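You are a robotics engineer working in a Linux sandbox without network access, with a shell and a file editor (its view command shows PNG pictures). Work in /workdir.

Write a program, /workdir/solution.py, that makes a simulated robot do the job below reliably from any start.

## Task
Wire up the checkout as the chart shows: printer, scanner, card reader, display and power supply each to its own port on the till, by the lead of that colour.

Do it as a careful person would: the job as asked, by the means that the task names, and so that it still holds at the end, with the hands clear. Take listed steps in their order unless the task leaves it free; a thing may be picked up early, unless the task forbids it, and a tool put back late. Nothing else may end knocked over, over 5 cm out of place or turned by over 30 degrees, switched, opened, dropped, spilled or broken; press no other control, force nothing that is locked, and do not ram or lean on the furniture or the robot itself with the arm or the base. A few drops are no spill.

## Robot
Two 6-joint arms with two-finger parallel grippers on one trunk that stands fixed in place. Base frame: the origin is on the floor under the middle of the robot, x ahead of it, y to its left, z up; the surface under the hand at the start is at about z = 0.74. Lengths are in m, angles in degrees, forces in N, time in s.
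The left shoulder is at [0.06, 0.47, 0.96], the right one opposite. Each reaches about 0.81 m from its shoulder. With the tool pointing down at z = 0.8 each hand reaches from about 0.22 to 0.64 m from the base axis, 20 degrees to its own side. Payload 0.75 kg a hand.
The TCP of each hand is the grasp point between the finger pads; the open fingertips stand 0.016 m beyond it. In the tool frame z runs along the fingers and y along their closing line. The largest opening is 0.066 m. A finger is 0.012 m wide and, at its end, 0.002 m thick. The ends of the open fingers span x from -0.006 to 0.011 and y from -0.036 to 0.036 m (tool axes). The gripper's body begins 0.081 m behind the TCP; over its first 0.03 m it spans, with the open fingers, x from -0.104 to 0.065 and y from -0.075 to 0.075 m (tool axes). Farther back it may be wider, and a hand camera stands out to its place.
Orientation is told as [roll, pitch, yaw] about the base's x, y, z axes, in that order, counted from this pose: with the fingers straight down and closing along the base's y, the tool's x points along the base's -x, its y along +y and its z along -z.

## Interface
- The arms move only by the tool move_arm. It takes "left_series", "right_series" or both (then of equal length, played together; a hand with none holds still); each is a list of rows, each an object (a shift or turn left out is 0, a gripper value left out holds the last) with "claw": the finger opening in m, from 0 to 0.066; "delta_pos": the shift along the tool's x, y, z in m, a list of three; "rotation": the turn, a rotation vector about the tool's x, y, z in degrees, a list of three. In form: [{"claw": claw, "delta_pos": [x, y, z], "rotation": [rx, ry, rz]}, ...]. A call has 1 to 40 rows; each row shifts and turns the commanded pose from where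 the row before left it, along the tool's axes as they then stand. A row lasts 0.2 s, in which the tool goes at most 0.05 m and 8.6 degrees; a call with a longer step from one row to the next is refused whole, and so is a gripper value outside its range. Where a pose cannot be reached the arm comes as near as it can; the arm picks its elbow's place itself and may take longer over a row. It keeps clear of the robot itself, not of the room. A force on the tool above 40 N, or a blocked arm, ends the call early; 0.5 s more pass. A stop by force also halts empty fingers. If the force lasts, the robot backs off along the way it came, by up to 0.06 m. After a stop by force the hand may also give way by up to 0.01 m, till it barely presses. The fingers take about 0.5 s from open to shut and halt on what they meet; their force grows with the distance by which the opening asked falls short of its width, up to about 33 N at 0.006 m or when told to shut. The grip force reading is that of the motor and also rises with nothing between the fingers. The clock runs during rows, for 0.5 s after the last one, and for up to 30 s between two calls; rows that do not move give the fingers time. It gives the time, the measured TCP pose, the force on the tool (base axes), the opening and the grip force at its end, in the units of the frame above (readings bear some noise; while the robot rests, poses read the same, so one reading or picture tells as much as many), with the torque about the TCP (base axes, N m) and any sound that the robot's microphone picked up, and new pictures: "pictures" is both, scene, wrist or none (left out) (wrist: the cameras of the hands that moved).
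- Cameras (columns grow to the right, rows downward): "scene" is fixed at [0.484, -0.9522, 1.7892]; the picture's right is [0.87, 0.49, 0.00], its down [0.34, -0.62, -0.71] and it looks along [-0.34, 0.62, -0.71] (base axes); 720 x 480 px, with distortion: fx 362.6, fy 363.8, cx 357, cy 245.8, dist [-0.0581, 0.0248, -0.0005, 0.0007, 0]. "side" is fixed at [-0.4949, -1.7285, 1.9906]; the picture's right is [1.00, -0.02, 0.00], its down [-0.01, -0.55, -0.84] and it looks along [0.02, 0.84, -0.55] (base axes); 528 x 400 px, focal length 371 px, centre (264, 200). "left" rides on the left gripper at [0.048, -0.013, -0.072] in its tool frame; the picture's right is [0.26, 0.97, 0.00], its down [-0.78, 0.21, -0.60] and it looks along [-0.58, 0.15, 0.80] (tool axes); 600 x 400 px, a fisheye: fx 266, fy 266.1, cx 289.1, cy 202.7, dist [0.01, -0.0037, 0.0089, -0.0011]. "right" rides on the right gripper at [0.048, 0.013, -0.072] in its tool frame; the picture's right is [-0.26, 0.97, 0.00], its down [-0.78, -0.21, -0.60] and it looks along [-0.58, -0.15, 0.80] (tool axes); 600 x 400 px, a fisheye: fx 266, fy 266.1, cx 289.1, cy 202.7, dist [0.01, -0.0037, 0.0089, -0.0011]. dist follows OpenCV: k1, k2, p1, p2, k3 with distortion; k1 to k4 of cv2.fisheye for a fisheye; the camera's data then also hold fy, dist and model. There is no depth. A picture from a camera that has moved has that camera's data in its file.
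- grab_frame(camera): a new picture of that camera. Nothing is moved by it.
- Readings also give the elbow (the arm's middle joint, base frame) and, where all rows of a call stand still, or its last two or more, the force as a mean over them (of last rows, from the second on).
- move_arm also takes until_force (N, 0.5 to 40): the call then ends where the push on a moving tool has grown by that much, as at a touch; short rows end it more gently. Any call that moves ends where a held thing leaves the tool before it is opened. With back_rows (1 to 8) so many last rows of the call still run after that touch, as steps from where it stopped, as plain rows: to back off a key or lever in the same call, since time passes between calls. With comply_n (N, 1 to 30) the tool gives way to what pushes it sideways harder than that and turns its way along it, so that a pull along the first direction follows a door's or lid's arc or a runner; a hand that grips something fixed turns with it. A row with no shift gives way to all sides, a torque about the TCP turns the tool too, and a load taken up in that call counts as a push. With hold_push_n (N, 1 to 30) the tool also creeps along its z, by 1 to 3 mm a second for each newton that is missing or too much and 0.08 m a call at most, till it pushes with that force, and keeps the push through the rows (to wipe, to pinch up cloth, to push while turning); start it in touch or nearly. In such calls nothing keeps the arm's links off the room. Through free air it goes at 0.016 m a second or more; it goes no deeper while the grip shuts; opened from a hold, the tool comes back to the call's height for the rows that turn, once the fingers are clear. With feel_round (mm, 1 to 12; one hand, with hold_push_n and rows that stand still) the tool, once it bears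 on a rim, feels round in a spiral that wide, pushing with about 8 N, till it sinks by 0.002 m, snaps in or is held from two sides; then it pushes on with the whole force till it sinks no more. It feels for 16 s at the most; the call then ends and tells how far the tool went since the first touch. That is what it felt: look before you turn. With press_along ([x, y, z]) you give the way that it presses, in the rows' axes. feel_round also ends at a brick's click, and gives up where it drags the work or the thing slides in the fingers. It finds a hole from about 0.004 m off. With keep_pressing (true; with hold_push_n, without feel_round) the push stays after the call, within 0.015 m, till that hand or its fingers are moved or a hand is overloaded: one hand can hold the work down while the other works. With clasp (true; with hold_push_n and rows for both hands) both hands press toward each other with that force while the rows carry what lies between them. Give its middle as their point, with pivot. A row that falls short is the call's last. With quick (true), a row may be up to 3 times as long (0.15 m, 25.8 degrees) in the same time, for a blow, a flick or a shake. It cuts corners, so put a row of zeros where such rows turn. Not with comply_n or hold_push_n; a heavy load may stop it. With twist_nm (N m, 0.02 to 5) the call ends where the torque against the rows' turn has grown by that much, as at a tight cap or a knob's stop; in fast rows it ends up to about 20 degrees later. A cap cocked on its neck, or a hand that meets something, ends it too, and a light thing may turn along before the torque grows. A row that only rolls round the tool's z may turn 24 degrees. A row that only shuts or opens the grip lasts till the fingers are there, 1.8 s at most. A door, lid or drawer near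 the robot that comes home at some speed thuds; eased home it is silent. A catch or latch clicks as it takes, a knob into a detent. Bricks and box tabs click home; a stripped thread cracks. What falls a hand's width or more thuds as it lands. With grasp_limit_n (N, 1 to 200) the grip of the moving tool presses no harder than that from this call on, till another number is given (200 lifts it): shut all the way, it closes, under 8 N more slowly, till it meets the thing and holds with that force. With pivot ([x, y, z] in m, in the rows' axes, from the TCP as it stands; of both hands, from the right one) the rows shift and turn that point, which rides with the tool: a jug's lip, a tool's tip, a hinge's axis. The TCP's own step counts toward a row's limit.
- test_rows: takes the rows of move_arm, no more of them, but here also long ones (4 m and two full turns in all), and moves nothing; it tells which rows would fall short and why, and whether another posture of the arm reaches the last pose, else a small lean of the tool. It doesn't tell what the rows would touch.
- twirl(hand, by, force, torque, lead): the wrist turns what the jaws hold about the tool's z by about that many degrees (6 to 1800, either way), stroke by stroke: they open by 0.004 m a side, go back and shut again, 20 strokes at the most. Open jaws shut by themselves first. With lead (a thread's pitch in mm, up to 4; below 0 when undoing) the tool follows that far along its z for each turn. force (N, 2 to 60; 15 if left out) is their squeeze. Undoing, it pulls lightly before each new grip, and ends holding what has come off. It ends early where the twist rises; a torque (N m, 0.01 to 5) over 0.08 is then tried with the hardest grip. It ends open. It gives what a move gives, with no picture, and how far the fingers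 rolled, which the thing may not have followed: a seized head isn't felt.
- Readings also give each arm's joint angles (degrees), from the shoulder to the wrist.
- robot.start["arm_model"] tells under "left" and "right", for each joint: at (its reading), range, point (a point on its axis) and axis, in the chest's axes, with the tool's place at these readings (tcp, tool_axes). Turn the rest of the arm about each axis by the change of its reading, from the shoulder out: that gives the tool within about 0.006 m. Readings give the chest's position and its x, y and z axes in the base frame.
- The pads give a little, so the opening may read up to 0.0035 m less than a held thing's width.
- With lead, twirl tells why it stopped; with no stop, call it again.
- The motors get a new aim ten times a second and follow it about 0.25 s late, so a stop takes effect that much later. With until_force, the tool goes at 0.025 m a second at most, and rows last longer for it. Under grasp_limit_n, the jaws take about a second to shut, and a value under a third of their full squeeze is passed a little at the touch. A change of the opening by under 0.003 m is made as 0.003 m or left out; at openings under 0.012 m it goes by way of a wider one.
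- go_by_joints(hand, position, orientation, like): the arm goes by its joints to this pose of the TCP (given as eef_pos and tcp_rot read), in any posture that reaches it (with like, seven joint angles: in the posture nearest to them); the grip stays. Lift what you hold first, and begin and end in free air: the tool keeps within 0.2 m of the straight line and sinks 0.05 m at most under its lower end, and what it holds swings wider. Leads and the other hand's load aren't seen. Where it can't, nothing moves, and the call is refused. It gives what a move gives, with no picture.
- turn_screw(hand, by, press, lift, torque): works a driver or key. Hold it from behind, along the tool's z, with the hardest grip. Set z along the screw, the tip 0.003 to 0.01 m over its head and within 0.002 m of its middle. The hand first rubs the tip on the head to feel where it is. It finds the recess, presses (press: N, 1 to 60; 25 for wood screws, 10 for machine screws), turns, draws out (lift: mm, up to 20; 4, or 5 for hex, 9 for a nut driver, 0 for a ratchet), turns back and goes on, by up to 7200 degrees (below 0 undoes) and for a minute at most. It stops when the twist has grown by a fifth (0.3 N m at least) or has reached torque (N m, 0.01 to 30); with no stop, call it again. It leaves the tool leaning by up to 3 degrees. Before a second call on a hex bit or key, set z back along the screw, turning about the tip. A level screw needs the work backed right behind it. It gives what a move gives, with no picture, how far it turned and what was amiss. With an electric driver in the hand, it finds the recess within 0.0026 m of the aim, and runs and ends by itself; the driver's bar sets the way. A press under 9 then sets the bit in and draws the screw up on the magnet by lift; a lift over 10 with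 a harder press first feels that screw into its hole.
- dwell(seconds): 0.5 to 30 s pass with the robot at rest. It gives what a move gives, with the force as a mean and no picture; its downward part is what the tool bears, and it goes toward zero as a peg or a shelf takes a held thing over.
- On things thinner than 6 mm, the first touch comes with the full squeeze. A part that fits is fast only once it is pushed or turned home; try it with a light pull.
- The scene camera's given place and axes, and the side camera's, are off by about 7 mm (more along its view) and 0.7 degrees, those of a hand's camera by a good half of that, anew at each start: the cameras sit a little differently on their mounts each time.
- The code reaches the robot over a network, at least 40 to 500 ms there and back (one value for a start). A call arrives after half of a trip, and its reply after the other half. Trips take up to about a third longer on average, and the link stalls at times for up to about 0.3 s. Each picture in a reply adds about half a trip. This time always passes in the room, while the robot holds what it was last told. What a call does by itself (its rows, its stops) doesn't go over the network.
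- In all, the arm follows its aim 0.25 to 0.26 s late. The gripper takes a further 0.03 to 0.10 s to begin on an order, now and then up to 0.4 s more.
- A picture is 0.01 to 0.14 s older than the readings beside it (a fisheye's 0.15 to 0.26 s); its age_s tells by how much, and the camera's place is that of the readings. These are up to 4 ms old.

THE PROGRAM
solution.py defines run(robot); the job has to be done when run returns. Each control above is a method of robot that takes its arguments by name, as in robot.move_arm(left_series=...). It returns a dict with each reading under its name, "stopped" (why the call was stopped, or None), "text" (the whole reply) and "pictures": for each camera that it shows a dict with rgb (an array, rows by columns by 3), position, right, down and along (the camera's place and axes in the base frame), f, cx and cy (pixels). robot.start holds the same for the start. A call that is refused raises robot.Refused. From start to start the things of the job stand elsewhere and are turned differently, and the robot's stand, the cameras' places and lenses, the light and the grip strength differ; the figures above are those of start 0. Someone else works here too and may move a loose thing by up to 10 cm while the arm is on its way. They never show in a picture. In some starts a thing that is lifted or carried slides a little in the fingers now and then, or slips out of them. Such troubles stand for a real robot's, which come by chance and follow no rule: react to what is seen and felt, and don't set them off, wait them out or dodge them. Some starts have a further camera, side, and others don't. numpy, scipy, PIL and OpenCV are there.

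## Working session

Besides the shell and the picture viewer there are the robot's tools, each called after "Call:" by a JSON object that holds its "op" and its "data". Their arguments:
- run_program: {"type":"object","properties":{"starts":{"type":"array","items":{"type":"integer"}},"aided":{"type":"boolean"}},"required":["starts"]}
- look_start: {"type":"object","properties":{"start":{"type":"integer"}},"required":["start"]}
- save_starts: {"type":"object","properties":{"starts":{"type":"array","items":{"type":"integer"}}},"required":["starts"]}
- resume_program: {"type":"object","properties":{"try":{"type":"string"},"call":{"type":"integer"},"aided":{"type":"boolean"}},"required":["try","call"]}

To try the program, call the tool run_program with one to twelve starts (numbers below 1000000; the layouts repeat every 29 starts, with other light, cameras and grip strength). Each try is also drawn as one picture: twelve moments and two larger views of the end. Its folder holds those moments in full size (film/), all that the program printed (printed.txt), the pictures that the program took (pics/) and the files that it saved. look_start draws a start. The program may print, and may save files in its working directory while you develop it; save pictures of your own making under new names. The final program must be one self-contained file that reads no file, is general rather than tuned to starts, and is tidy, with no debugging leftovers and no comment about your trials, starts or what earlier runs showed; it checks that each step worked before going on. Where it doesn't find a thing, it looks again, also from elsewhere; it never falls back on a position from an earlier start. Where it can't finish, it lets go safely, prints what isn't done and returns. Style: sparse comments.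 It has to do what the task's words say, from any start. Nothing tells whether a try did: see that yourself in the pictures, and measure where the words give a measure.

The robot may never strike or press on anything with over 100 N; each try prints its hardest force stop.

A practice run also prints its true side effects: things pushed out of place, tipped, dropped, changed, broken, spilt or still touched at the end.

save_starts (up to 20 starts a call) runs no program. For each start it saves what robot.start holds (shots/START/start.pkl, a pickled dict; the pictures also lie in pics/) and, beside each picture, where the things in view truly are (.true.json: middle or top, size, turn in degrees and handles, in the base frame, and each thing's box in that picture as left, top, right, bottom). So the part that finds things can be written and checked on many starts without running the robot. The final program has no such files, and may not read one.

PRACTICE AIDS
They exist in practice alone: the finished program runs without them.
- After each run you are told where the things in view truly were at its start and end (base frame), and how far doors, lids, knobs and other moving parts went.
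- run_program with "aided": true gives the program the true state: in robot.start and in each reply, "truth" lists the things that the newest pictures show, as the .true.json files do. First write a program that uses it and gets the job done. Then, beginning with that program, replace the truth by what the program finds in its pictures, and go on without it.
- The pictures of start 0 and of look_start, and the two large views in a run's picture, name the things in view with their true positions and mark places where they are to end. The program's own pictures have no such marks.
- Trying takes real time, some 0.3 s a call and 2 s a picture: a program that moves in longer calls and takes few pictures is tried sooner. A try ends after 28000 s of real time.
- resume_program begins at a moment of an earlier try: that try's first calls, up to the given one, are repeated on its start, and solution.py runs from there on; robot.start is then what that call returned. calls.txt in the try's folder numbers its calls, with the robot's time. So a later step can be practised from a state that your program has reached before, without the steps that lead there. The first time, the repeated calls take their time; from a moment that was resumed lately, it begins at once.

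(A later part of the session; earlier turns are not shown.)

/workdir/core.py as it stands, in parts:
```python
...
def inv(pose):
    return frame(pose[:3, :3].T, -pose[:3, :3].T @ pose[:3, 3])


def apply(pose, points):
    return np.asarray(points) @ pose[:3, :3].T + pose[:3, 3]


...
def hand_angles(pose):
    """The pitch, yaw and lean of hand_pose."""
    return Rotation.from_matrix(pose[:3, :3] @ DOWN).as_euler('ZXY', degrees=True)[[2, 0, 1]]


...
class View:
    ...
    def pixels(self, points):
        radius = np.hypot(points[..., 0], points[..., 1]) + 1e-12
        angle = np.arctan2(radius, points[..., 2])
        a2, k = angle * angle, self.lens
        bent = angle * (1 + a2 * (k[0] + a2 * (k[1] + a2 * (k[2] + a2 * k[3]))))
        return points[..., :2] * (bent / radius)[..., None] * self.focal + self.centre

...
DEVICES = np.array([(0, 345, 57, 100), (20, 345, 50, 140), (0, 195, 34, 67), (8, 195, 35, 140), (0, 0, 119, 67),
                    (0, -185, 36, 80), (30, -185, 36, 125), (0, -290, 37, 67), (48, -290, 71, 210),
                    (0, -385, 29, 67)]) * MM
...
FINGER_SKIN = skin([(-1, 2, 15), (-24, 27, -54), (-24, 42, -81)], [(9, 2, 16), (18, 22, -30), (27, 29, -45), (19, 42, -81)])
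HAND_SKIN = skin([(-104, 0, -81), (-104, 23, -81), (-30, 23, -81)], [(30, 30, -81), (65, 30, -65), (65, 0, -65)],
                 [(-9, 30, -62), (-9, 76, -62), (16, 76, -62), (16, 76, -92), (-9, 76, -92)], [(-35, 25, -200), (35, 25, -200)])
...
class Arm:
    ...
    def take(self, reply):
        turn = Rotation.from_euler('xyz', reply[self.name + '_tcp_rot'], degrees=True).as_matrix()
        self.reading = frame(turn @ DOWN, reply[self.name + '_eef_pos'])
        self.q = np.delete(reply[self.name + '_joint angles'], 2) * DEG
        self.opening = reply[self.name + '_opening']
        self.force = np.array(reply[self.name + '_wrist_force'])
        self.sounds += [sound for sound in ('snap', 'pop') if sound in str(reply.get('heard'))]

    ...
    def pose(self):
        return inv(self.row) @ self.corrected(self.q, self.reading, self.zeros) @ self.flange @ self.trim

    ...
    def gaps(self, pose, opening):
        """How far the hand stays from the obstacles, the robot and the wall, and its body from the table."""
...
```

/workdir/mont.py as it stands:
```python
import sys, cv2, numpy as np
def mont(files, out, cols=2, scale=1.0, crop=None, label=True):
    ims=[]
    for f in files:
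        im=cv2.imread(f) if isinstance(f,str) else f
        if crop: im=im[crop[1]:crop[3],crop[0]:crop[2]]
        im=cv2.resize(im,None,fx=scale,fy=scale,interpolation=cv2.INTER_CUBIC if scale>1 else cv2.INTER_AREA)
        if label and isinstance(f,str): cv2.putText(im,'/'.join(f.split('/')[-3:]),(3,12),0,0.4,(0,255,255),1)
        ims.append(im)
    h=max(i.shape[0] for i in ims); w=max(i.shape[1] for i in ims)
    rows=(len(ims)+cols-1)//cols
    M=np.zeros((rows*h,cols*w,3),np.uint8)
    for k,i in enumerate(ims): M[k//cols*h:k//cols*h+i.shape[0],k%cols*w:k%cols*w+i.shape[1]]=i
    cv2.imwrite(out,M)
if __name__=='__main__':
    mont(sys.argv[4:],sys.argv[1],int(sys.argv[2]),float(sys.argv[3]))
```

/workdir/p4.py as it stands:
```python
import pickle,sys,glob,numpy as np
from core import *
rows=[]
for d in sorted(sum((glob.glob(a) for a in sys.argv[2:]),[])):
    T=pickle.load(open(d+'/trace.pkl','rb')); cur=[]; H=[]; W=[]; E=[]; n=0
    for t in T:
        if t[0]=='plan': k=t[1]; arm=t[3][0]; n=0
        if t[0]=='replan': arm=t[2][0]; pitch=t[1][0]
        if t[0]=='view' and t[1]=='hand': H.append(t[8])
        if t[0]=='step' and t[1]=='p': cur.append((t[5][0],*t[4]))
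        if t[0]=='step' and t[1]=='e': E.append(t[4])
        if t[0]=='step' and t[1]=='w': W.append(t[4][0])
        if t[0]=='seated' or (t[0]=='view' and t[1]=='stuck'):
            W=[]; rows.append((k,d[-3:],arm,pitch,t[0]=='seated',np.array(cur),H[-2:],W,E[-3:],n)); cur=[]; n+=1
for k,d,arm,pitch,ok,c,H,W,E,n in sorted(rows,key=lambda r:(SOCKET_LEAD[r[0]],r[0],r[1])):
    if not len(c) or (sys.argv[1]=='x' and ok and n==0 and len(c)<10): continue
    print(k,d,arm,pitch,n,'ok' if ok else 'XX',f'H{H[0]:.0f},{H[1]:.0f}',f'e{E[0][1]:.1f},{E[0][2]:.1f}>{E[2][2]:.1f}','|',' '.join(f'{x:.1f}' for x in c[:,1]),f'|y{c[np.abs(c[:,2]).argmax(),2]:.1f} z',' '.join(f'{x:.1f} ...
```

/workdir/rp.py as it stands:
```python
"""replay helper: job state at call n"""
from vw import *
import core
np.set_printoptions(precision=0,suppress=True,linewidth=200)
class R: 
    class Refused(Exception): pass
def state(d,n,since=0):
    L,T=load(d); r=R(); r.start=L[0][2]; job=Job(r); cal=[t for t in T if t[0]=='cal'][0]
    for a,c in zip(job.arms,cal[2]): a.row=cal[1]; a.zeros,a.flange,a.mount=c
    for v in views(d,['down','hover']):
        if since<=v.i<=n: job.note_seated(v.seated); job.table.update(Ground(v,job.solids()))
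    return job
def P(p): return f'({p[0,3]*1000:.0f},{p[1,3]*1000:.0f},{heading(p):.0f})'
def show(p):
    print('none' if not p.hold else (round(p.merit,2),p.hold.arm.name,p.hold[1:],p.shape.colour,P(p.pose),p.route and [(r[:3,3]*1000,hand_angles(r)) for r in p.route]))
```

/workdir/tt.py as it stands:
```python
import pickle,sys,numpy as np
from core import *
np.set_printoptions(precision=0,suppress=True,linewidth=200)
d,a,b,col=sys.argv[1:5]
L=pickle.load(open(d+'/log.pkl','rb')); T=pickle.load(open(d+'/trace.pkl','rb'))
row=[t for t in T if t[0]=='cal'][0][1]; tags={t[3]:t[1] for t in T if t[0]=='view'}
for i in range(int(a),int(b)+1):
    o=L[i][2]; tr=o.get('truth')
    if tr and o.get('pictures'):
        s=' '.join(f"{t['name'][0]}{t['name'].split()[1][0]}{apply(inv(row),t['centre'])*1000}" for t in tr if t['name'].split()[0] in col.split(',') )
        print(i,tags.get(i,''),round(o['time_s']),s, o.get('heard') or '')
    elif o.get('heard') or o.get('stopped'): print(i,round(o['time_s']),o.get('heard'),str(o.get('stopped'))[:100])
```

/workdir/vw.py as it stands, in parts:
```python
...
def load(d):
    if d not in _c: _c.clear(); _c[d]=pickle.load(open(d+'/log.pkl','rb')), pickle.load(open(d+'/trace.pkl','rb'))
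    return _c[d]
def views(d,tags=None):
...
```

View /workdir/v/a.png

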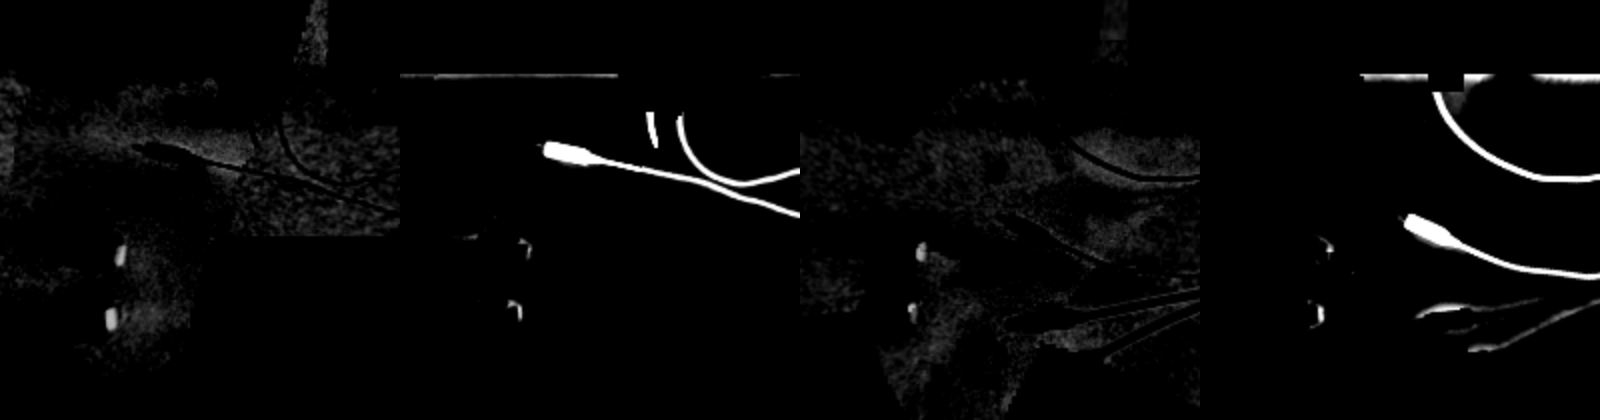

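```bash
cd /workdir && python tr.py vg runs/021_start104:240:510 runs/021_start80:285:590 runs/021_start117:295:480 runs/021_start81:680:760| cut -c1-240; python tt.py runs/021_start104 330 510 blue | grep -v down | cut -c1-200; python vw.py runs/021_start104 335 510 hover,haul,close 6 0.5
```

```text
===== runs/021_start104 [538.  139.1 736.3] [6] OK 
#249 rel7 r-25,1,a-8 -0.6 (-166,-40,94r-89)->[ -99.8 -192.4]60 >r-25,-3,a-8 -1.6 (-166,-39,94r87) g[ 1.4  0.4 -0.6]C g[ 0.8 -1.1 -0.5]C o-3.1 
#276 7 r-25,0 1.0 (-195,-130,97) >r-25,0 0.9 (-194,-129,97) g[ 0.8 -0.1 -1.4] ('back',) OK 
#339 rel4 r-25,1,a-8 -0.5 (-28,-195,-14r-89)->[-106.1  -70.8]30 moved 
#365 rel4 r-35,3,a8 -0.5 (-14,-185,14r86)->[-160.9 -113.2]30 moved 
#389 4 l-35,0 0.8 (-114,-211,-17) moved 
#414 haul4 r0,0,T 1.3 (-256,-197,-101)->[ -85.  -351.8]25 g[ 1.8 -0.8 -2.9] o-2.2 
#457 tug4 r-12,0 1.2 (-64,-200,35)->[-140.  -149.1]90 g[-4.  -2.2 -5.3] CAUGHT 
#486 rel4 r-12,-12,a8 -0.6 (-61,-141,80r-88)->[-109.   -91.1]30 >r-12,-13,a8 -0.6 (-61,-140,79r-89) g[-1.6 -0.1 -1.6] o-3.1 
#509 5 l-25,6 0.8 (-181,91,-107) 
===== runs/021_start80 [490.   40.3 736.7] [6] 
#292 rel4 r-12,1,a8 -0.6 (-84,-91,98r-89)->[-109.3   -0.7]30 >r-25,-7,a8 -0.5 (-84,-90,98r90) g[-2.1 -9.1 -6.7] high 
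#308 rel4 r-12,1,a-8 -0.6 (-82,-93,98r-89)->[-103.2   -8.7]30 >r-25,-8,a-8 -0.6 (-82,-92,98r89) g[-1.4  0.  -0. ] o-3.0 ('back',) 
#336 rel4 r-12,1 -0.4 (-98,-255,-5r-89)->[-96.2  -4.7]30 >r-25,-1 -0.3 (-97,-255,-5r89) g[-1.6  0.9 -2. ] o-3.0 CAUGHT 
#363 rel4 r-12,0 -0.4 (-79,-215,-11r-90)->[-96.2  -4.7]30 >r-25,-1 -0.3 (-78,-216,-11r89) g[-2.2 -0.   0.2] o-3.0 ('back',) 
#387 4 l-15,0 0.9 (-120,-9,61) >l-15,0 0.8 (-121,-7,60) g[-1.5  0.3  1.5] OK 
#433 5 l-30,0 0.9 (-204,50,-108) >l-30,0 0.9 (-205,47,-109) g[ 1.5 -0.6 -1.6] ('back',) OK 
#486 8 r-30,0 0.7 (-98,68,32) >r-30,0 0.7 (-99,69,32) g[-1.3 -0.7  0.4] OK 
#535 1 l-15,0 0.3 (-28,298,83) force 
#546 1 l-20,0 0.9 (-66,302,82) >l-20,0 1.0 (-68,303,82) g[-0.5  1.4 -0.5] OK 
#588 3 l-10,-10 -0.0 (-25,295,69) 
===== runs/021_start117 [494.4  38.9 737.5] [6] 
#299 rel5 l-25,1 -0.7 (-194,25,-108)->[-120.    32.7]-90 >l-25,3 -0.7 (-194,23,-108) g[-2.4  1.7 -4.1]C g[-6.2  4.1 -7.6]C high 
#313 rel5 l-25,0,a-8 -0.7 (-194,25,-106)->[-125.3  -80.8]-60 >l-25,2 -0.7 (-195,23,-108) g[-0.2 -0.9 -0.1]C g[-2.6 -0.4 -2.2]C ('back',) 
#339 5 r-25,0 1.0 (-118,-132,-69) >r-25,0 1.0 (-118,-132,-69) g[-1.8 -1.3  1.1] OK 
#394 rel8 l-25,1 -0.3 (-211,-55,-154)->[-122.3  -88.7]-30 >r-25,-10 0.2 (-211,-58,-154) DIR g[-1.   2.3  1.5]C g[-3.1  0.6 -1.7]C slipped 
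#419 rel8 l-25,-0,a8 -0.3 (-245,-61,-156)->[-115.4  -92.7]-30 >r-25,0 -0.4 (-245,-65,-155) DIR g[-1.3  1.4  0.2]C g[-0.5  0.5 -1.2]C OK 
#479 1 l-25,0 1.0 (-101,128,78) 
===== runs/021_start81 [492.7  32.1 737.4] [6] OK 
#689 2 l-30,10 0.4 (-24,343,3) moved 
#695 2 l-25,0 0.8 (-42,344,31) >l-25,0 0.8 (-44,343,31) g[ 0.5 -1.7 -1.3]C g[-0.6 -0.9 -1.7]C CAUGHT 
#721 2 l-25,0 1.0 (-73,329,25) >l-25,0 1.0 (-74,331,29) g[0.2 0.6 0.5] 
341 hover 554 bl[-147. -194.   21.] bp[  -7. -184.   44.] bp[ -20. -189.   10.] 
367 hover 603 bl[-147. -194.   21.] bp[  -7. -184.   44.] bp[ -20. -189.   10.] 
390 hover 647 bl[-147. -194.   21.] bp[  -7. -184.   44.] bp[ -20. -189.   10.] 
416 hover 699 bl[-147. -194.   21.] bp[ -20. -189.   10.] 
418 hover 701 bl[-147. -194.   21.] bp[ -20. -189.   10.] 
426 haul 711 bl[-149. -194.   46.] bp[  -7. -184.   44.] bp[ -25. -191.   13.] 
433 haul 718 bl[ -84. -183.  110.] bp[  -7. -184.   44.] bp[ -20. -197.   14.] 
440 haul 725 bl[ -67. -268.   42.] bp[  -7. -184.   44.] bp[  -8. -143.   11.] 
458 hover 756 bl[ -99. -250.   17.] bp[  -7. -184.   44.] bp[ -16. -140.   10.] 
460 hover 759 bl[ -99. -250.   17.] bp[  -7. -184.   44.] bp[ -16. -140.   10.] 
489 hover 798 bl[-108. -265.   30.] bp[  -8. -185.   45.] bp[ -58. -155.   11.] 
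491 close 801 bl[-108. -265.   30.] bp[  -8. -185.   45.] bp[ -58. -155.   11.] 
510 hover 833 bl[-124. -249.   28.] bp[  -8. -185.   44.] bp[-118. -117.   14.] 
```

View /workdir/v/a.png

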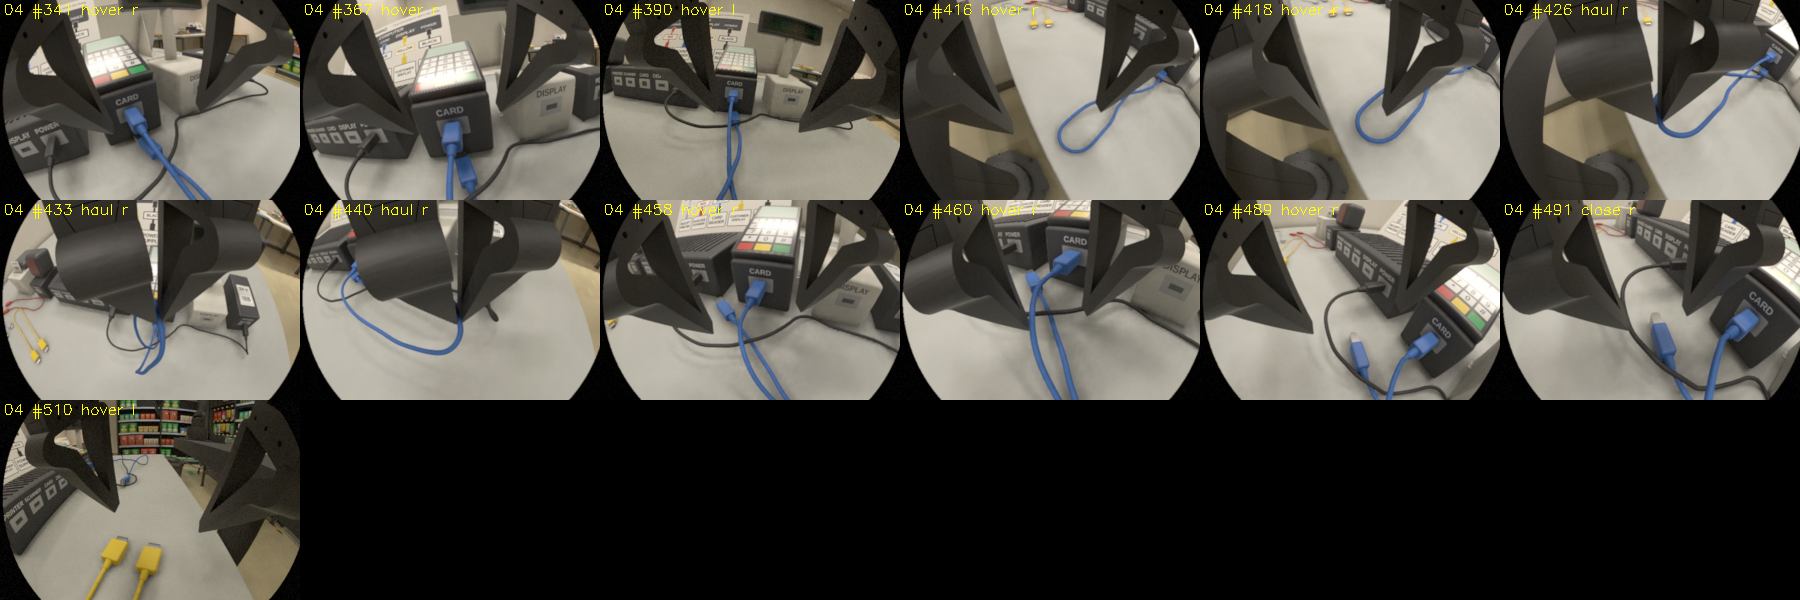

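```bash
cd /workdir && cat > q4.py <<'E'
from rp import *
np.set_printoptions(precision=1)
d='runs/021_start80'
job=state(d,0); L,T=load(d); a=job.arms[0]
for i in range(536,541):
    a.take(L[i][2]); p=a.pose(); print(i,L[i][0],p[:3,3]*1000,hand_angles(p),np.array(a.gaps(p,a.opening))*1000,a.opening,a.force)
print(L[539][2]['text'][:600])
a.take(L[539][2]); p=a.pose()
half = np.vstack([FINGER_SKIN + [0, a.opening / 2, 0], HAND_SKIN]); pts=np.vstack([half, half * [1, -1, 1]]); W=apply(p,pts)
(x, y, z), (front, middle, half_width, top) = W.T[:, :, None], DEVICES.T
ap=np.maximum(np.maximum(front - x, z - top), np.abs(y - middle) - half_width)
for i in np.argsort(ap.min(1))[:6]: print(pts[i]*1000,W[i]*1000,ap[i].min()*1000,ap[i].argmin())
E
python q4.py; python p4.py x 'runs/021*' | cut -c1-220; python vw.py runs/021_start80 530 548 - 3 0.8
```

```text
536 go_by_joints [-43.1 280.2  79.2] [-15.9  84.    1.5] [  2.9 188.1 262.2  93.7] 0.063 [-21.    6.1   8.4]
537 move_arm [-43.1 280.1  79.2] [-15.8  84.2   1.5] [  3.1 188.3 262.2  93.8] 0.0628 [-19.8   5.    9. ]
538 move_arm [-32.1 283.3  81.6] [-15.4  83.5  -0.2] [  8.1 196.4 257.9  97.6] 0.0268 [-3.7  1.9  1.3]
539 move_arm [-34.2 281.2  57.9] [-15.8  84.2   0.2] [  3.3 195.2 260.8  73.8] 0.0268 [-3.   0.4  0.3]
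540 move_arm [-34.2 281.4  58. ] [-15.8  84.    0.2] [  3.2 195.1 260.6  73.9] 0.0268 [ 0.  -1.6 -1.6]
time_s: 798.5
left_eef_pos: [0.4608, 0.3198, 0.7962]
left_tcp_rot: [-0.7, -15.3, 84.5]
left_wrist_force: [-3.0, 0.4, 0.3]
left_moment: [-0.31, -0.73, -0.13]
left_opening: 0.0268
left_finger_force: 0.1
left_joint angles: [27.2, 32.6, 0.0, 97.2, -17.4, 56.5, 122.0]
left_elbow: [0.2481, 0.373, 1.1808]
right_eef_pos: [0.2998, -0.3983, 0.983]
right_tcp_rot: [1.0, 0.3, -1.6]
right_wrist_force: [1.3, 0.2, 0.3]
right_moment: [-0.02, 0.12, 0.0]
right_opening: 0.0298
right_finger_force: 0.0
right_joint angles: [15.8, -18.5, 0.0, 124.1, 1.1, 74.4, 17.1]
right_elbow: [0.0229, -0.481, 1.2629]
left joints a
[-19.4 -35.4 -40.2] [  2.  285.3 101.8] 2.679509586484878 0
[-14.8 -30.4 -26.4] [ -3.1 285.2  87.3] 3.1238814692854215 0
[ 16. -76. -92.] [ 37.6 233.3 141.8] 3.2914469902030064 3
[ 16. -76. -92.] [ 37.6 233.3 141.8] 3.2914469902030064 3
[ 16. -76. -86.] [ 37.8 234.9 136.1] 4.916938846714208 3
[ 19.  -55.4 -81. ] [ 17.1 235.5 130.5] 5.484200292009356 3Traceback (most recent call last):
  File "/workdir/p4.py", line 17, in <module>
    print(k,d,arm,pitch,n,'ok' if ok else 'XX',f'H{H[0]:.0f},{H[1]:.0f}',f'e{E[0][1]:.1f},{E[0][2]:.1f}>{E[2][2]:.1f}','|',' '.join(f'{x:.1f}' for x in c[:,1]),f'|y{c[np.abs(c[:,2]).argmax(),2]:.1f} z',' '.join(f'{x:.1f}' for x in c[3:,3]),'| w',' '.join(f'{x:.1f}' for x in W))
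                                                                                                         ~^^^
IndexError: list index out of range
```

View /workdir/v/a.png

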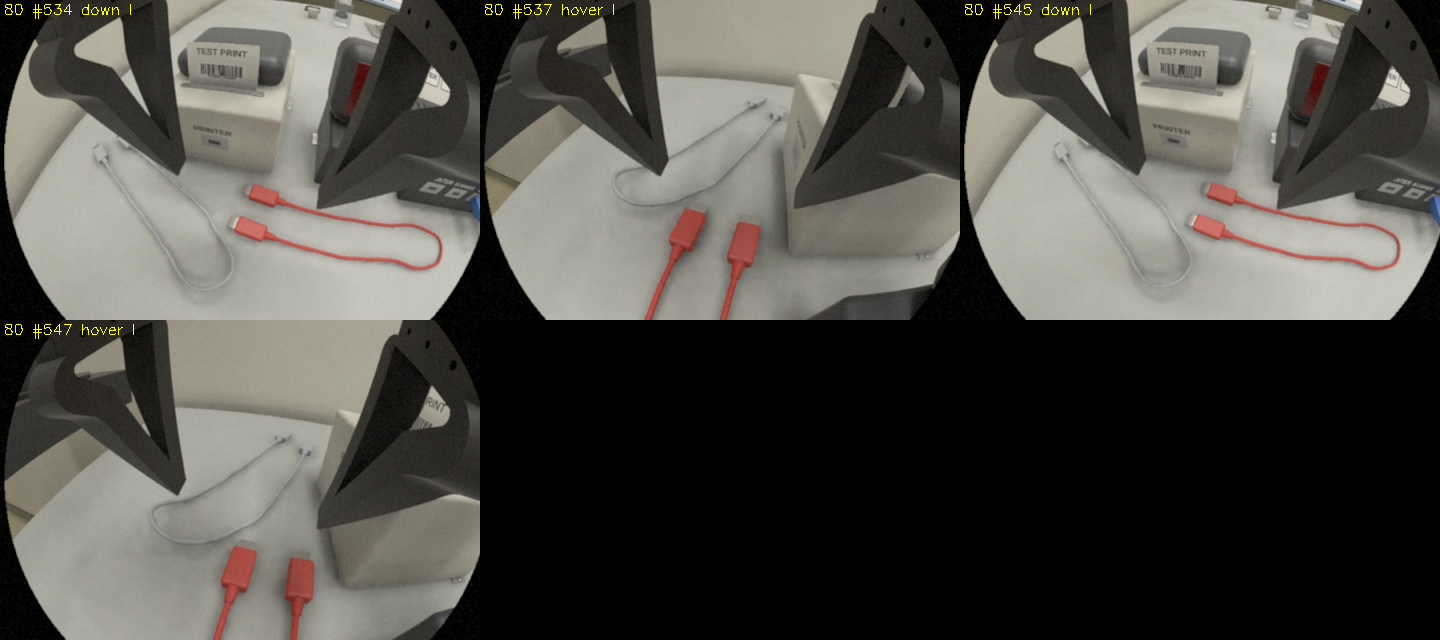

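```bash
cd /workdir && sed -i 's/{E\[2\]\[2\]:.1f}/{E[-1][2]:.1f}/; s/E\[-3:\]/E[-2:]/' p4.py && cat > q5.py <<'E'
from vw import *
ims=[]
for v in views('runs/021_start80'):
    if v.i not in (534,537,547) and not (v.tag=='check' and v.more[0] in (0,1,7)): continue
    im=cv2.resize((255*(v.raw[...,::-1]/255)**.7).astype(np.uint8),None,fx=1.5,fy=1.5,interpolation=cv2.INTER_CUBIC)
    for x,y,h,t in DEVICES:
        for a,b in (((x,y-h,0),(x,y-h,t)),((x,y+h,0),(x,y+h,t)),((x,y-h,t),(x,y+h,t)),((x,y-h,t),(x+.1,y-h,t)),((x,y+h,t),(x+.1,y+h,t)),((x,y-h,0),(x+.1,y-h,0))):
            for u in v.pixels(apply(inv(v.camera),np.linspace(a,b,25))): cv2.circle(im,tuple((u*1.5+.25).round().astype(int).tolist()),1,(0,255,0),-1)
    ims.append(im[::-1,::-1].copy())
mont(ims,'v/a.png',2)
E
python q5.py;  python p4.py x 'runs/021*' | cut -c1-220
```

```text
6 104 l -25 0 ok H14,10 e-0.2,0.9>0.6 | 1.6 1.8 2.4 3.2 4.2 5.5 6.6 6.9 8.4 11.4 |y-0.3 z -0.3 -0.0 -0.2 -0.4 -0.3 0.1 -0.1 | w 
6 114 r -25 0 ok H14,12 e-0.5,0.5>-0.1 | 1.0 1.6 2.0 2.9 3.8 4.4 4.9 5.1 5.8 6.1 8.8 |y0.7 z -0.2 -0.2 -0.1 -0.1 -0.4 -0.2 -0.2 -0.2 | w 
6 t84 r -25 0 ok H13,9 e0.7,0.6>0.4 | 0.5 0.6 1.2 2.3 3.5 4.3 5.1 5.7 6.1 6.5 10.4 |y-0.6 z 0.1 0.1 -0.1 -0.3 0.0 0.1 0.1 0.9 | w 
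6 t86 l -20 0 ok H17,16 e0.2,1.0>0.6 | 1.9 3.0 3.4 4.2 4.6 5.1 6.1 6.5 7.9 10.5 |y-0.8 z 0.7 0.5 0.5 0.6 0.6 0.5 0.4 | w 
9 107 r -10 0 ok H20,15 e0.3,0.1>-0.2 | 0.4 0.8 1.0 2.2 2.7 3.0 4.5 5.0 6.9 9.2 |y-0.2 z 0.0 0.0 0.1 0.1 0.3 0.4 0.6 | w 
9 108 r -15 0 ok H21,13 e0.3,0.6>0.6 | 0.2 0.6 0.9 1.4 2.3 3.9 5.0 5.5 6.3 8.6 |y0.7 z 0.6 0.4 0.6 0.4 0.4 0.4 0.8 | w 
9 145 r -15 0 ok H20,14 e0.8,0.2>0.7 | 0.7 1.0 1.4 1.7 2.5 2.9 4.0 5.0 6.7 9.9 |y0.4 z 0.6 0.5 0.5 0.2 0.4 0.9 1.2 | w 
9 t80 r -10 0 ok H19,13 e-0.4,0.1>0.2 | 0.9 1.6 1.8 2.2 3.2 4.0 4.7 5.0 5.5 10.0 |y-0.2 z 0.1 0.2 0.0 0.1 0.0 0.1 1.0 | w 
9 t86 r -20 0 XX H18,11 e0.2,0.8>0.1 | 0.6 1.1 1.4 2.1 2.9 4.1 4.2 5.3 6.4 6.7 8.5 8.8 13.0 |y0.8 z 0.5 0.2 0.0 0.0 0.6 1.0 0.7 1.1 1.1 2.3 | w 12.8 12.6 12.5 12.4 12.3 12.2 11.0
9 t86 r -20 1 XX H11,5 e0.2,0.8>0.1 | 8.2 8.1 8.1 8.1 8.1 8.1 8.2 8.3 8.8 10.0 10.1 11.6 12.0 12.1 12.4 |y0.4 z -0.7 -0.8 -0.8 -0.7 -0.7 -0.1 0.3 0.3 1.3 1.4 1.4 1.6 | w 12.4 12.3 12.2 12.1 12.0 12.0 11.0
9 t86 r -20 2 XX H5,6 e0.2,0.8>0.1 | 9.6 9.6 9.6 9.7 9.6 9.7 9.8 9.8 10.0 10.4 10.9 11.1 11.7 12.0 12.2 |y0.7 z -0.6 -0.7 -0.7 -0.6 -0.7 -0.6 -0.6 -0.4 -0.3 0.3 0.4 0.5 | w 12.2 12.1 12.0 11.9 11.8 11.8 11.7
9 t86 r -20 3 ok H6,7 e0.2,0.8>0.1 | 7.6 7.5 7.5 7.5 7.5 7.5 8.1 8.1 10.1 |y0.3 z -0.2 -0.3 -0.2 -0.2 -0.2 0.4 | w 
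4 104 l -25 0 ok H18,22 e-0.7,1.0>-0.3 | 1.4 1.6 1.9 2.7 4.9 6.5 7.8 8.0 10.5 12.3 |y0.6 z 0.1 -0.0 -0.3 -0.2 -0.2 -0.1 -0.0 | w 
4 106 l -20 0 XX H25,24 e-0.3,0.9>0.1 | 1.8 1.8 1.9 2.0 2.1 2.7 6.3 7.5 7.7 8.7 8.8 8.9 9.1 9.1 9.2 |y0.9 z -0.0 -0.0 -0.2 0.7 0.8 0.8 0.8 0.8 0.8 0.8 0.8 0.7 | w 8.6 8.5 8.3 8.1 8.1 -47.7
4 106 l -20 1 XX H23,21 e-0.1,1.8>1.8 | 0.9 1.8 2.3 3.0 4.5 6.4 7.4 7.6 8.4 8.5 8.5 8.7 8.9 8.9 9.0 |y0.5 z 0.9 0.8 0.6 0.6 0.6 0.7 0.7 0.7 0.8 0.6 0.6 0.6 | w 8.4 8.4 8.3 8.2 4.6 -45.2
4 106 l -20 2 ok H23,22 e0.4,-0.1>-0.4 | 1.2 1.9 2.2 3.3 5.7 7.3 8.1 8.5 11.2 |y0.6 z -0.2 -0.1 -0.3 -0.4 -0.5 -0.2 | w 
4 107 l -10 0 XX H27,26 e0.3,0.8>0.9 | 1.0 2.0 2.2 3.3 5.3 5.7 6.0 7.0 7.9 7.9 8.4 9.1 9.4 |y-0.6 z 0.6 0.7 0.6 0.7 0.4 0.4 0.3 0.3 0.2 0.2 | w 9.4 9.4 9.1 9.1 9.0 -36.7
4 107 l -10 1 XX H25,25 e-0.3,1.1>1.3 | 1.4 2.1 2.8 3.3 6.9 7.0 7.3 7.7 7.8 7.9 8.5 8.7 8.7 8.8 8.8 |y-0.6 z 0.5 0.6 0.5 0.5 0.5 0.5 0.5 0.3 0.3 0.3 0.3 0.3 | w 8.5 8.5 8.4 8.0 6.1 -45.6
4 107 l -10 2 ok H26,27 e-0.2,-0.7>-0.7 | 0.7 1.4 2.5 3.4 5.3 7.2 8.6 10.7 12.5 |y0.5 z -0.8 -0.4 -0.7 -0.3 -0.8 -0.6 | w 
4 145 l -10 0 ok H29,28 e-0.0,1.0>0.6 | 1.0 1.7 2.2 2.7 3.9 6.1 7.0 7.6 7.8 8.8 9.0 9.2 9.3 9.4 12.0 |y-2.5 z 0.4 0.5 0.6 0.4 0.5 0.5 0.6 0.7 0.7 0.9 0.8 1.4 | w 
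4 t81 l -15 0 ok H17,15 e-0.8,1.5>1.5 | -0.7 -0.6 -0.5 -0.4 -0.4 0.7 5.0 6.6 7.9 8.0 11.5 11.8 13.0 |y-1.5 z 0.3 -1.8 -0.9 1.0 2.3 2.6 2.6 2.6 2.4 2.2 | w 
4 t86 l -25 0 ok H26,23 e-1.1,0.5>-0.3 | 1.1 1.7 2.8 3.0 3.6 6.1 6.9 7.4 7.7 10.0 10.2 11.3 11.4 12.3 |y-0.9 z -0.4 -0.5 -0.4 -0.3 -0.3 -0.2 1.3 1.3 1.3 1.3 1.7 | w 
7 104 r -25 0 ok H19,21 e-1.4,-0.3>0.5 | 1.3 1.6 2.2 3.3 5.6 7.1 7.4 8.0 9.7 12.6 |y1.0 z 0.2 0.4 0.2 0.3 0.3 0.4 0.6 | w 
0 114 l -15 0 ok H20,20 e-0.4,0.7>0.5 | 0.4 0.9 2.0 2.1 2.4 2.7 2.8 2.8 5.0 9.0 |y0.1 z 0.5 0.5 0.5 0.5 0.5 1.1 1.4 | w 
0 t81 l -15 0 XX H17,15 e0.4,0.1>0.1 | -0.8 -0.3 0.0 0.1 0.8 0.9 1.1 |y-0.8 z 0.2 0.2 0.1 0.1 | w 0.6 -2.4
0 t81 l -15 1 XX H20,21 e0.1,0.6>0.6 | -0.2 -0.2 0.0 0.8 1.3 2.4 4.2 4.8 5.1 7.9 13.4 |y-0.6 z 0.5 0.3 0.7 1.8 2.3 2.4 3.5 4.8 | w 14.3 14.3 14.1 14.0 13.8 12.6 -8.4
0 t86 l -10 0 ok H20,17 e-0.4,0.1>0.7 | -0.4 0.1 0.4 0.9 2.1 3.4 3.6 4.6 5.5 7.6 9.0 |y1.7 z 1.0 1.1 0.7 0.5 1.1 0.8 1.2 1.6 | w 
2 104 l -25 0 XX H18,16 e-0.6,0.3>0.1 | 0.8 1.2 1.5 2.8 2.9 3.0 3.1 3.4 3.4 |y-1.0 z -0.1 -0.2 -0.1 -0.1 0.3 0.3 | w 3.0 3.0 2.0 -11.0
2 104 l -25 1 ok H20,18 e-0.0,0.6>0.1 | 0.3 0.8 1.3 2.3 3.2 3.5 3.7 4.9 7.1 9.4 |y0.5 z 0.3 0.0 0.1 0.2 0.5 0.8 0.8 | w 
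2 108 l -30 0 ok H21,21 e-0.1,1.6>1.2 | 0.5 0.9 1.9 2.4 2.8 3.4 4.0 5.1 6.3 6.5 8.8 |y-1.0 z 1.2 1.0 1.0 1.0 0.8 0.8 0.8 0.9 | w 
2 145 l -25 0 XX H17,22 e0.6,0.8>0.6 | 0.5 0.9 1.8 2.5 2.7 3.0 3.2 3.3 3.4 |y-1.2 z 0.4 0.5 0.5 0.5 0.5 0.5 | w 3.0 1.5 -13.1
2 145 l -25 1 XX H17,21 e-0.6,1.4>1.7 | 1.0 1.2 1.2 1.2 2.8 3.2 3.2 3.3 3.3 |y-1.3 z 1.6 1.7 1.6 1.5 1.5 1.5 | w 3.6 3.5 3.6 -16.6
2 145 l -25 2 ok H16,22 e-0.1,-0.5>0.2 | 0.7 1.0 1.8 2.6 2.9 3.2 4.3 4.9 7.8 |y-1.4 z 0.2 0.1 0.3 0.2 0.3 0.4 | w 
2 t80 l -30 0 ok H17,19 e0.5,1.1>-0.1 | 1.0 1.6 2.4 3.3 3.3 3.5 3.7 3.7 7.0 10.3 |y0.6 z -0.1 -0.1 -0.2 -0.1 0.1 1.5 1.4 | w 
2 t81 l -25 0 ok H4,16 e-0.6,0.3>0.4 | 0.4 0.5 1.3 2.5 2.8 3.4 3.6 3.9 4.4 7.0 7.8 9.4 |y-1.1 z -0.1 -0.3 -0.0 -0.1 -0.2 -0.2 1.1 1.3 1.3 | w 
2 t86 l -10 0 ok H25,21 e-0.1,0.6>0.3 | 0.1 0.3 1.6 1.7 2.1 2.3 2.4 4.0 6.8 9.0 |y-0.3 z 0.3 0.3 0.5 0.5 1.1 1.5 1.2 | w 
1 104 l -20 0 XX H21,18 e-0.5,1.3>1.4 | 1.1 1.7 2.0 2.4 2.5 2.5 2.5 3.1 3.4 |y-0.9 z 1.3 1.1 1.1 1.1 1.2 1.2 | w 3.1 0.7 -8.3
1 104 l -20 1 XX H21,19 e0.5,1.4>0.8 | 0.6 1.4 1.9 2.2 3.0 3.2 3.3 3.5 3.7 |y0.4 z 0.8 1.0 0.9 0.9 1.0 0.7 | w 4.2 4.0 4.1 0.3 -16.9
1 104 l -20 2 ok H21,18 e0.1,-0.2>-0.1 | 0.7 1.0 1.9 2.4 2.8 3.7 4.0 5.9 8.4 |y-0.3 z -0.1 -0.1 0.2 0.1 0.3 0.9 | w 
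1 106 l -40 0 ok H19,17 e0.0,1.0>0.5 | -0.0 0.2 1.1 1.6 1.9 2.5 2.7 3.9 4.1 5.7 8.1 |y-0.7 z 0.6 0.5 0.8 0.8 0.5 0.5 0.3 0.6 | w 
1 t81 l -25 0 XX H23,21 e1.0,0.5>0.9 | 0.6 0.8 1.0 2.3 2.9 3.0 3.0 3.2 3.4 |y0.8 z 0.3 0.3 0.2 0.1 0.1 -0.2 | w 3.6 3.5 -5.8
1 t81 l -25 1 ok H23,21 e-0.6,2.8>1.7 | 0.5 0.6 0.6 3.1 3.5 4.4 5.7 7.0 9.3 |y-1.6 z 1.8 1.7 1.7 1.3 1.3 1.0 | w 
3 104 l -15 0 ok H25,21 e1.1,1.2>0.8 | 1.1 1.3 2.5 2.9 3.4 4.9 5.9 6.0 6.3 9.0 |y-0.3 z 0.8 0.7 0.8 0.4 0.3 0.3 0.4 | w 
3 114 l -25 0 ok H24,23 e0.2,0.4>0.6 | 0.5 0.6 0.8 1.8 2.7 3.3 4.6 4.8 6.4 9.2 |y-0.6 z 0.6 0.4 0.6 0.5 0.5 0.6 0.6 | w 
3 t81 l -25 0 ok H24,23 e-0.7,0.4>-0.0 | 0.7 1.4 2.6 2.8 3.6 5.1 5.3 5.5 7.0 8.5 |y-1.0 z -0.1 -0.4 -0.5 -0.8 -0.8 -0.5 -0.7 | w 
3 t86 l -25 0 ok H24,24 e-0.3,-0.1>0.5 | 0.9 1.3 1.6 2.6 2.8 4.2 5.0 5.1 7.4 9.8 |y0.5 z 0.1 0.1 0.1 0.2 0.2 0.3 0.6 | w 
5 104 l -25 0 ok H24,24 e0.9,-0.1>0.0 | 0.5 1.2 1.8 2.7 3.0 3.6 4.7 5.6 7.6 10.1 |y0.8 z 0.0 -0.1 -0.1 -0.2 -0.2 -0.2 -0.1 | w 
5 106 l -25 0 XX H22,24 e-0.4,0.6>-0.0 | 1.0 1.1 1.9 3.1 3.1 3.5 3.6 3.7 3.8 |y0.9 z -0.2 -0.2 -0.2 -0.2 -0.2 -0.1 | w 3.3 3.1 -23.1
5 106 l -25 1 XX H21,23 e-0.8,0.9>1.3 | 1.6 1.7 2.1 3.3 3.4 3.5 3.6 3.6 4.0 4.1 4.1 4.2 4.3 4.3 4.4 |y-0.8 z 1.3 1.1 1.2 1.2 1.1 1.2 1.2 1.2 1.3 1.5 1.5 1.5 | w 3.9 3.8 -23.3
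5 106 l -25 2 ok H22,24 e-0.4,0.3>-0.1 | 1.2 1.5 2.2 2.6 3.6 4.1 4.1 5.6 7.9 9.5 |y0.4 z -0.3 -0.3 -0.3 -0.2 -0.3 -0.2 -0.5 | w 
5 107 l -20 0 XX H20,20 e0.3,1.2>1.3 | 0.4 0.5 0.5 0.6 0.5 0.8 0.9 |y-0.6 z 0.9 0.8 0.8 1.0 | w 1.0 -14.9
5 107 l -20 1 XX H20,22 e-0.0,1.5>1.0 | 0.7 0.9 2.7 2.7 2.9 3.2 3.2 3.2 3.2 |y-0.4 z 1.2 1.2 1.1 1.1 1.1 1.1 | w 3.0 2.8 -22.8
5 107 l -20 2 ok H20,21 e0.3,0.3>-0.2 | 0.3 1.1 1.6 2.2 2.7 3.1 3.4 4.6 5.1 5.3 5.3 8.5 |y-0.3 z 0.0 0.0 -0.1 0.0 -0.0 -0.1 -0.2 -0.3 0.1 | w 
5 108 l -35 0 ok H23,24 e-0.4,0.5>-0.1 | 0.7 1.2 1.9 2.8 3.1 4.2 4.3 5.6 5.7 8.0 |y-0.8 z 0.1 0.1 0.2 0.2 0.2 0.1 0.0 | w 
5 145 l -35 0 ok H23,23 e-0.2,-0.1>0.0 | 0.4 0.9 1.5 2.2 2.6 3.6 3.8 4.1 4.4 4.6 5.2 5.5 5.5 5.6 5.9 |y-2.6 z 0.4 0.4 0.4 0.4 0.3 -0.2 -0.3 0.2 0.4 0.2 0.2 0.3 | w 
5 t81 l -30 0 ok H22,24 e-0.1,-0.0>-0.2 | 1.3 1.5 2.1 2.8 3.0 4.2 4.3 4.5 5.2 5.4 5.3 5.6 8.7 9.9 |y-1.4 z -0.7 -0.8 -0.9 -0.9 -0.9 -0.7 -0.7 -0.7 -0.7 -0.7 -0.5 | w 
5 t84 l -25 0 ok H23,24 e-0.2,1.8>1.3 | 1.0 1.0 1.4 2.3 3.1 4.1 4.6 5.6 7.4 9.2 |y-0.9 z 1.2 1.3 1.5 1.2 1.3 1.1 1.1 | w 
8 104 r -40 0 ok H19,18 e0.3,0.3>0.0 | 0.4 0.9 1.4 1.7 2.2 3.1 5.0 5.3 7.7 9.6 |y0.6 z 0.1 0.3 0.1 0.1 -0.1 0.0 0.3 | w 
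8 107 r -25 0 ok H23,21 e-0.5,0.6>0.1 | -0.3 0.1 1.2 1.7 2.3 3.0 4.1 5.0 6.2 7.0 7.9 8.2 |y-1.1 z 0.4 0.2 0.6 0.4 0.2 0.3 0.5 0.5 0.4 | w 
8 108 r -25 0 ok H22,25 e-0.2,1.1>1.4 | 1.5 1.8 2.0 2.8 3.4 3.6 4.6 5.1 5.6 5.7 6.3 8.7 9.7 |y-0.7 z 1.6 1.3 1.2 1.2 1.3 1.2 1.0 1.1 0.9 0.7 | w 
8 114 r -40 0 ok H18,18 e0.3,1.4>0.7 | 0.5 0.9 1.7 2.1 2.6 3.6 4.5 5.8 7.9 9.4 |y0.7 z 0.5 0.5 0.5 0.7 0.5 0.5 0.3 | w 
8 145 r -40 0 ok H15,15 e0.6,0.1>-0.1 | 1.6 1.8 2.3 2.6 2.8 2.7 2.9 3.0 7.4 9.3 |y1.0 z -0.3 -0.5 -0.6 -0.7 -0.7 1.6 1.9 | w 
8 t80 r -30 0 ok H22,21 e-1.3,0.4>-0.2 | 0.9 1.7 2.1 2.2 3.0 3.3 4.6 4.9 6.5 9.3 |y-0.5 z 0.1 -0.2 -0.2 0.1 0.0 0.2 1.2 | w 
8 t83 r -40 0 ok H14,16 e-0.2,0.2>-0.1 | 0.3 0.6 1.0 1.7 2.0 2.1 2.6 2.8 6.2 9.6 |y0.7 z -0.1 -0.1 -0.1 -0.1 -0.0 1.9 2.4 | w 
8 t86 r -25 0 ok H20,20 e0.5,1.2>0.7 | 0.7 1.0 1.7 2.0 2.8 3.6 4.3 4.7 7.3 9.2 |y0.9 z 0.7 0.8 0.9 0.7 0.6 1.3 1.3 | w 
```

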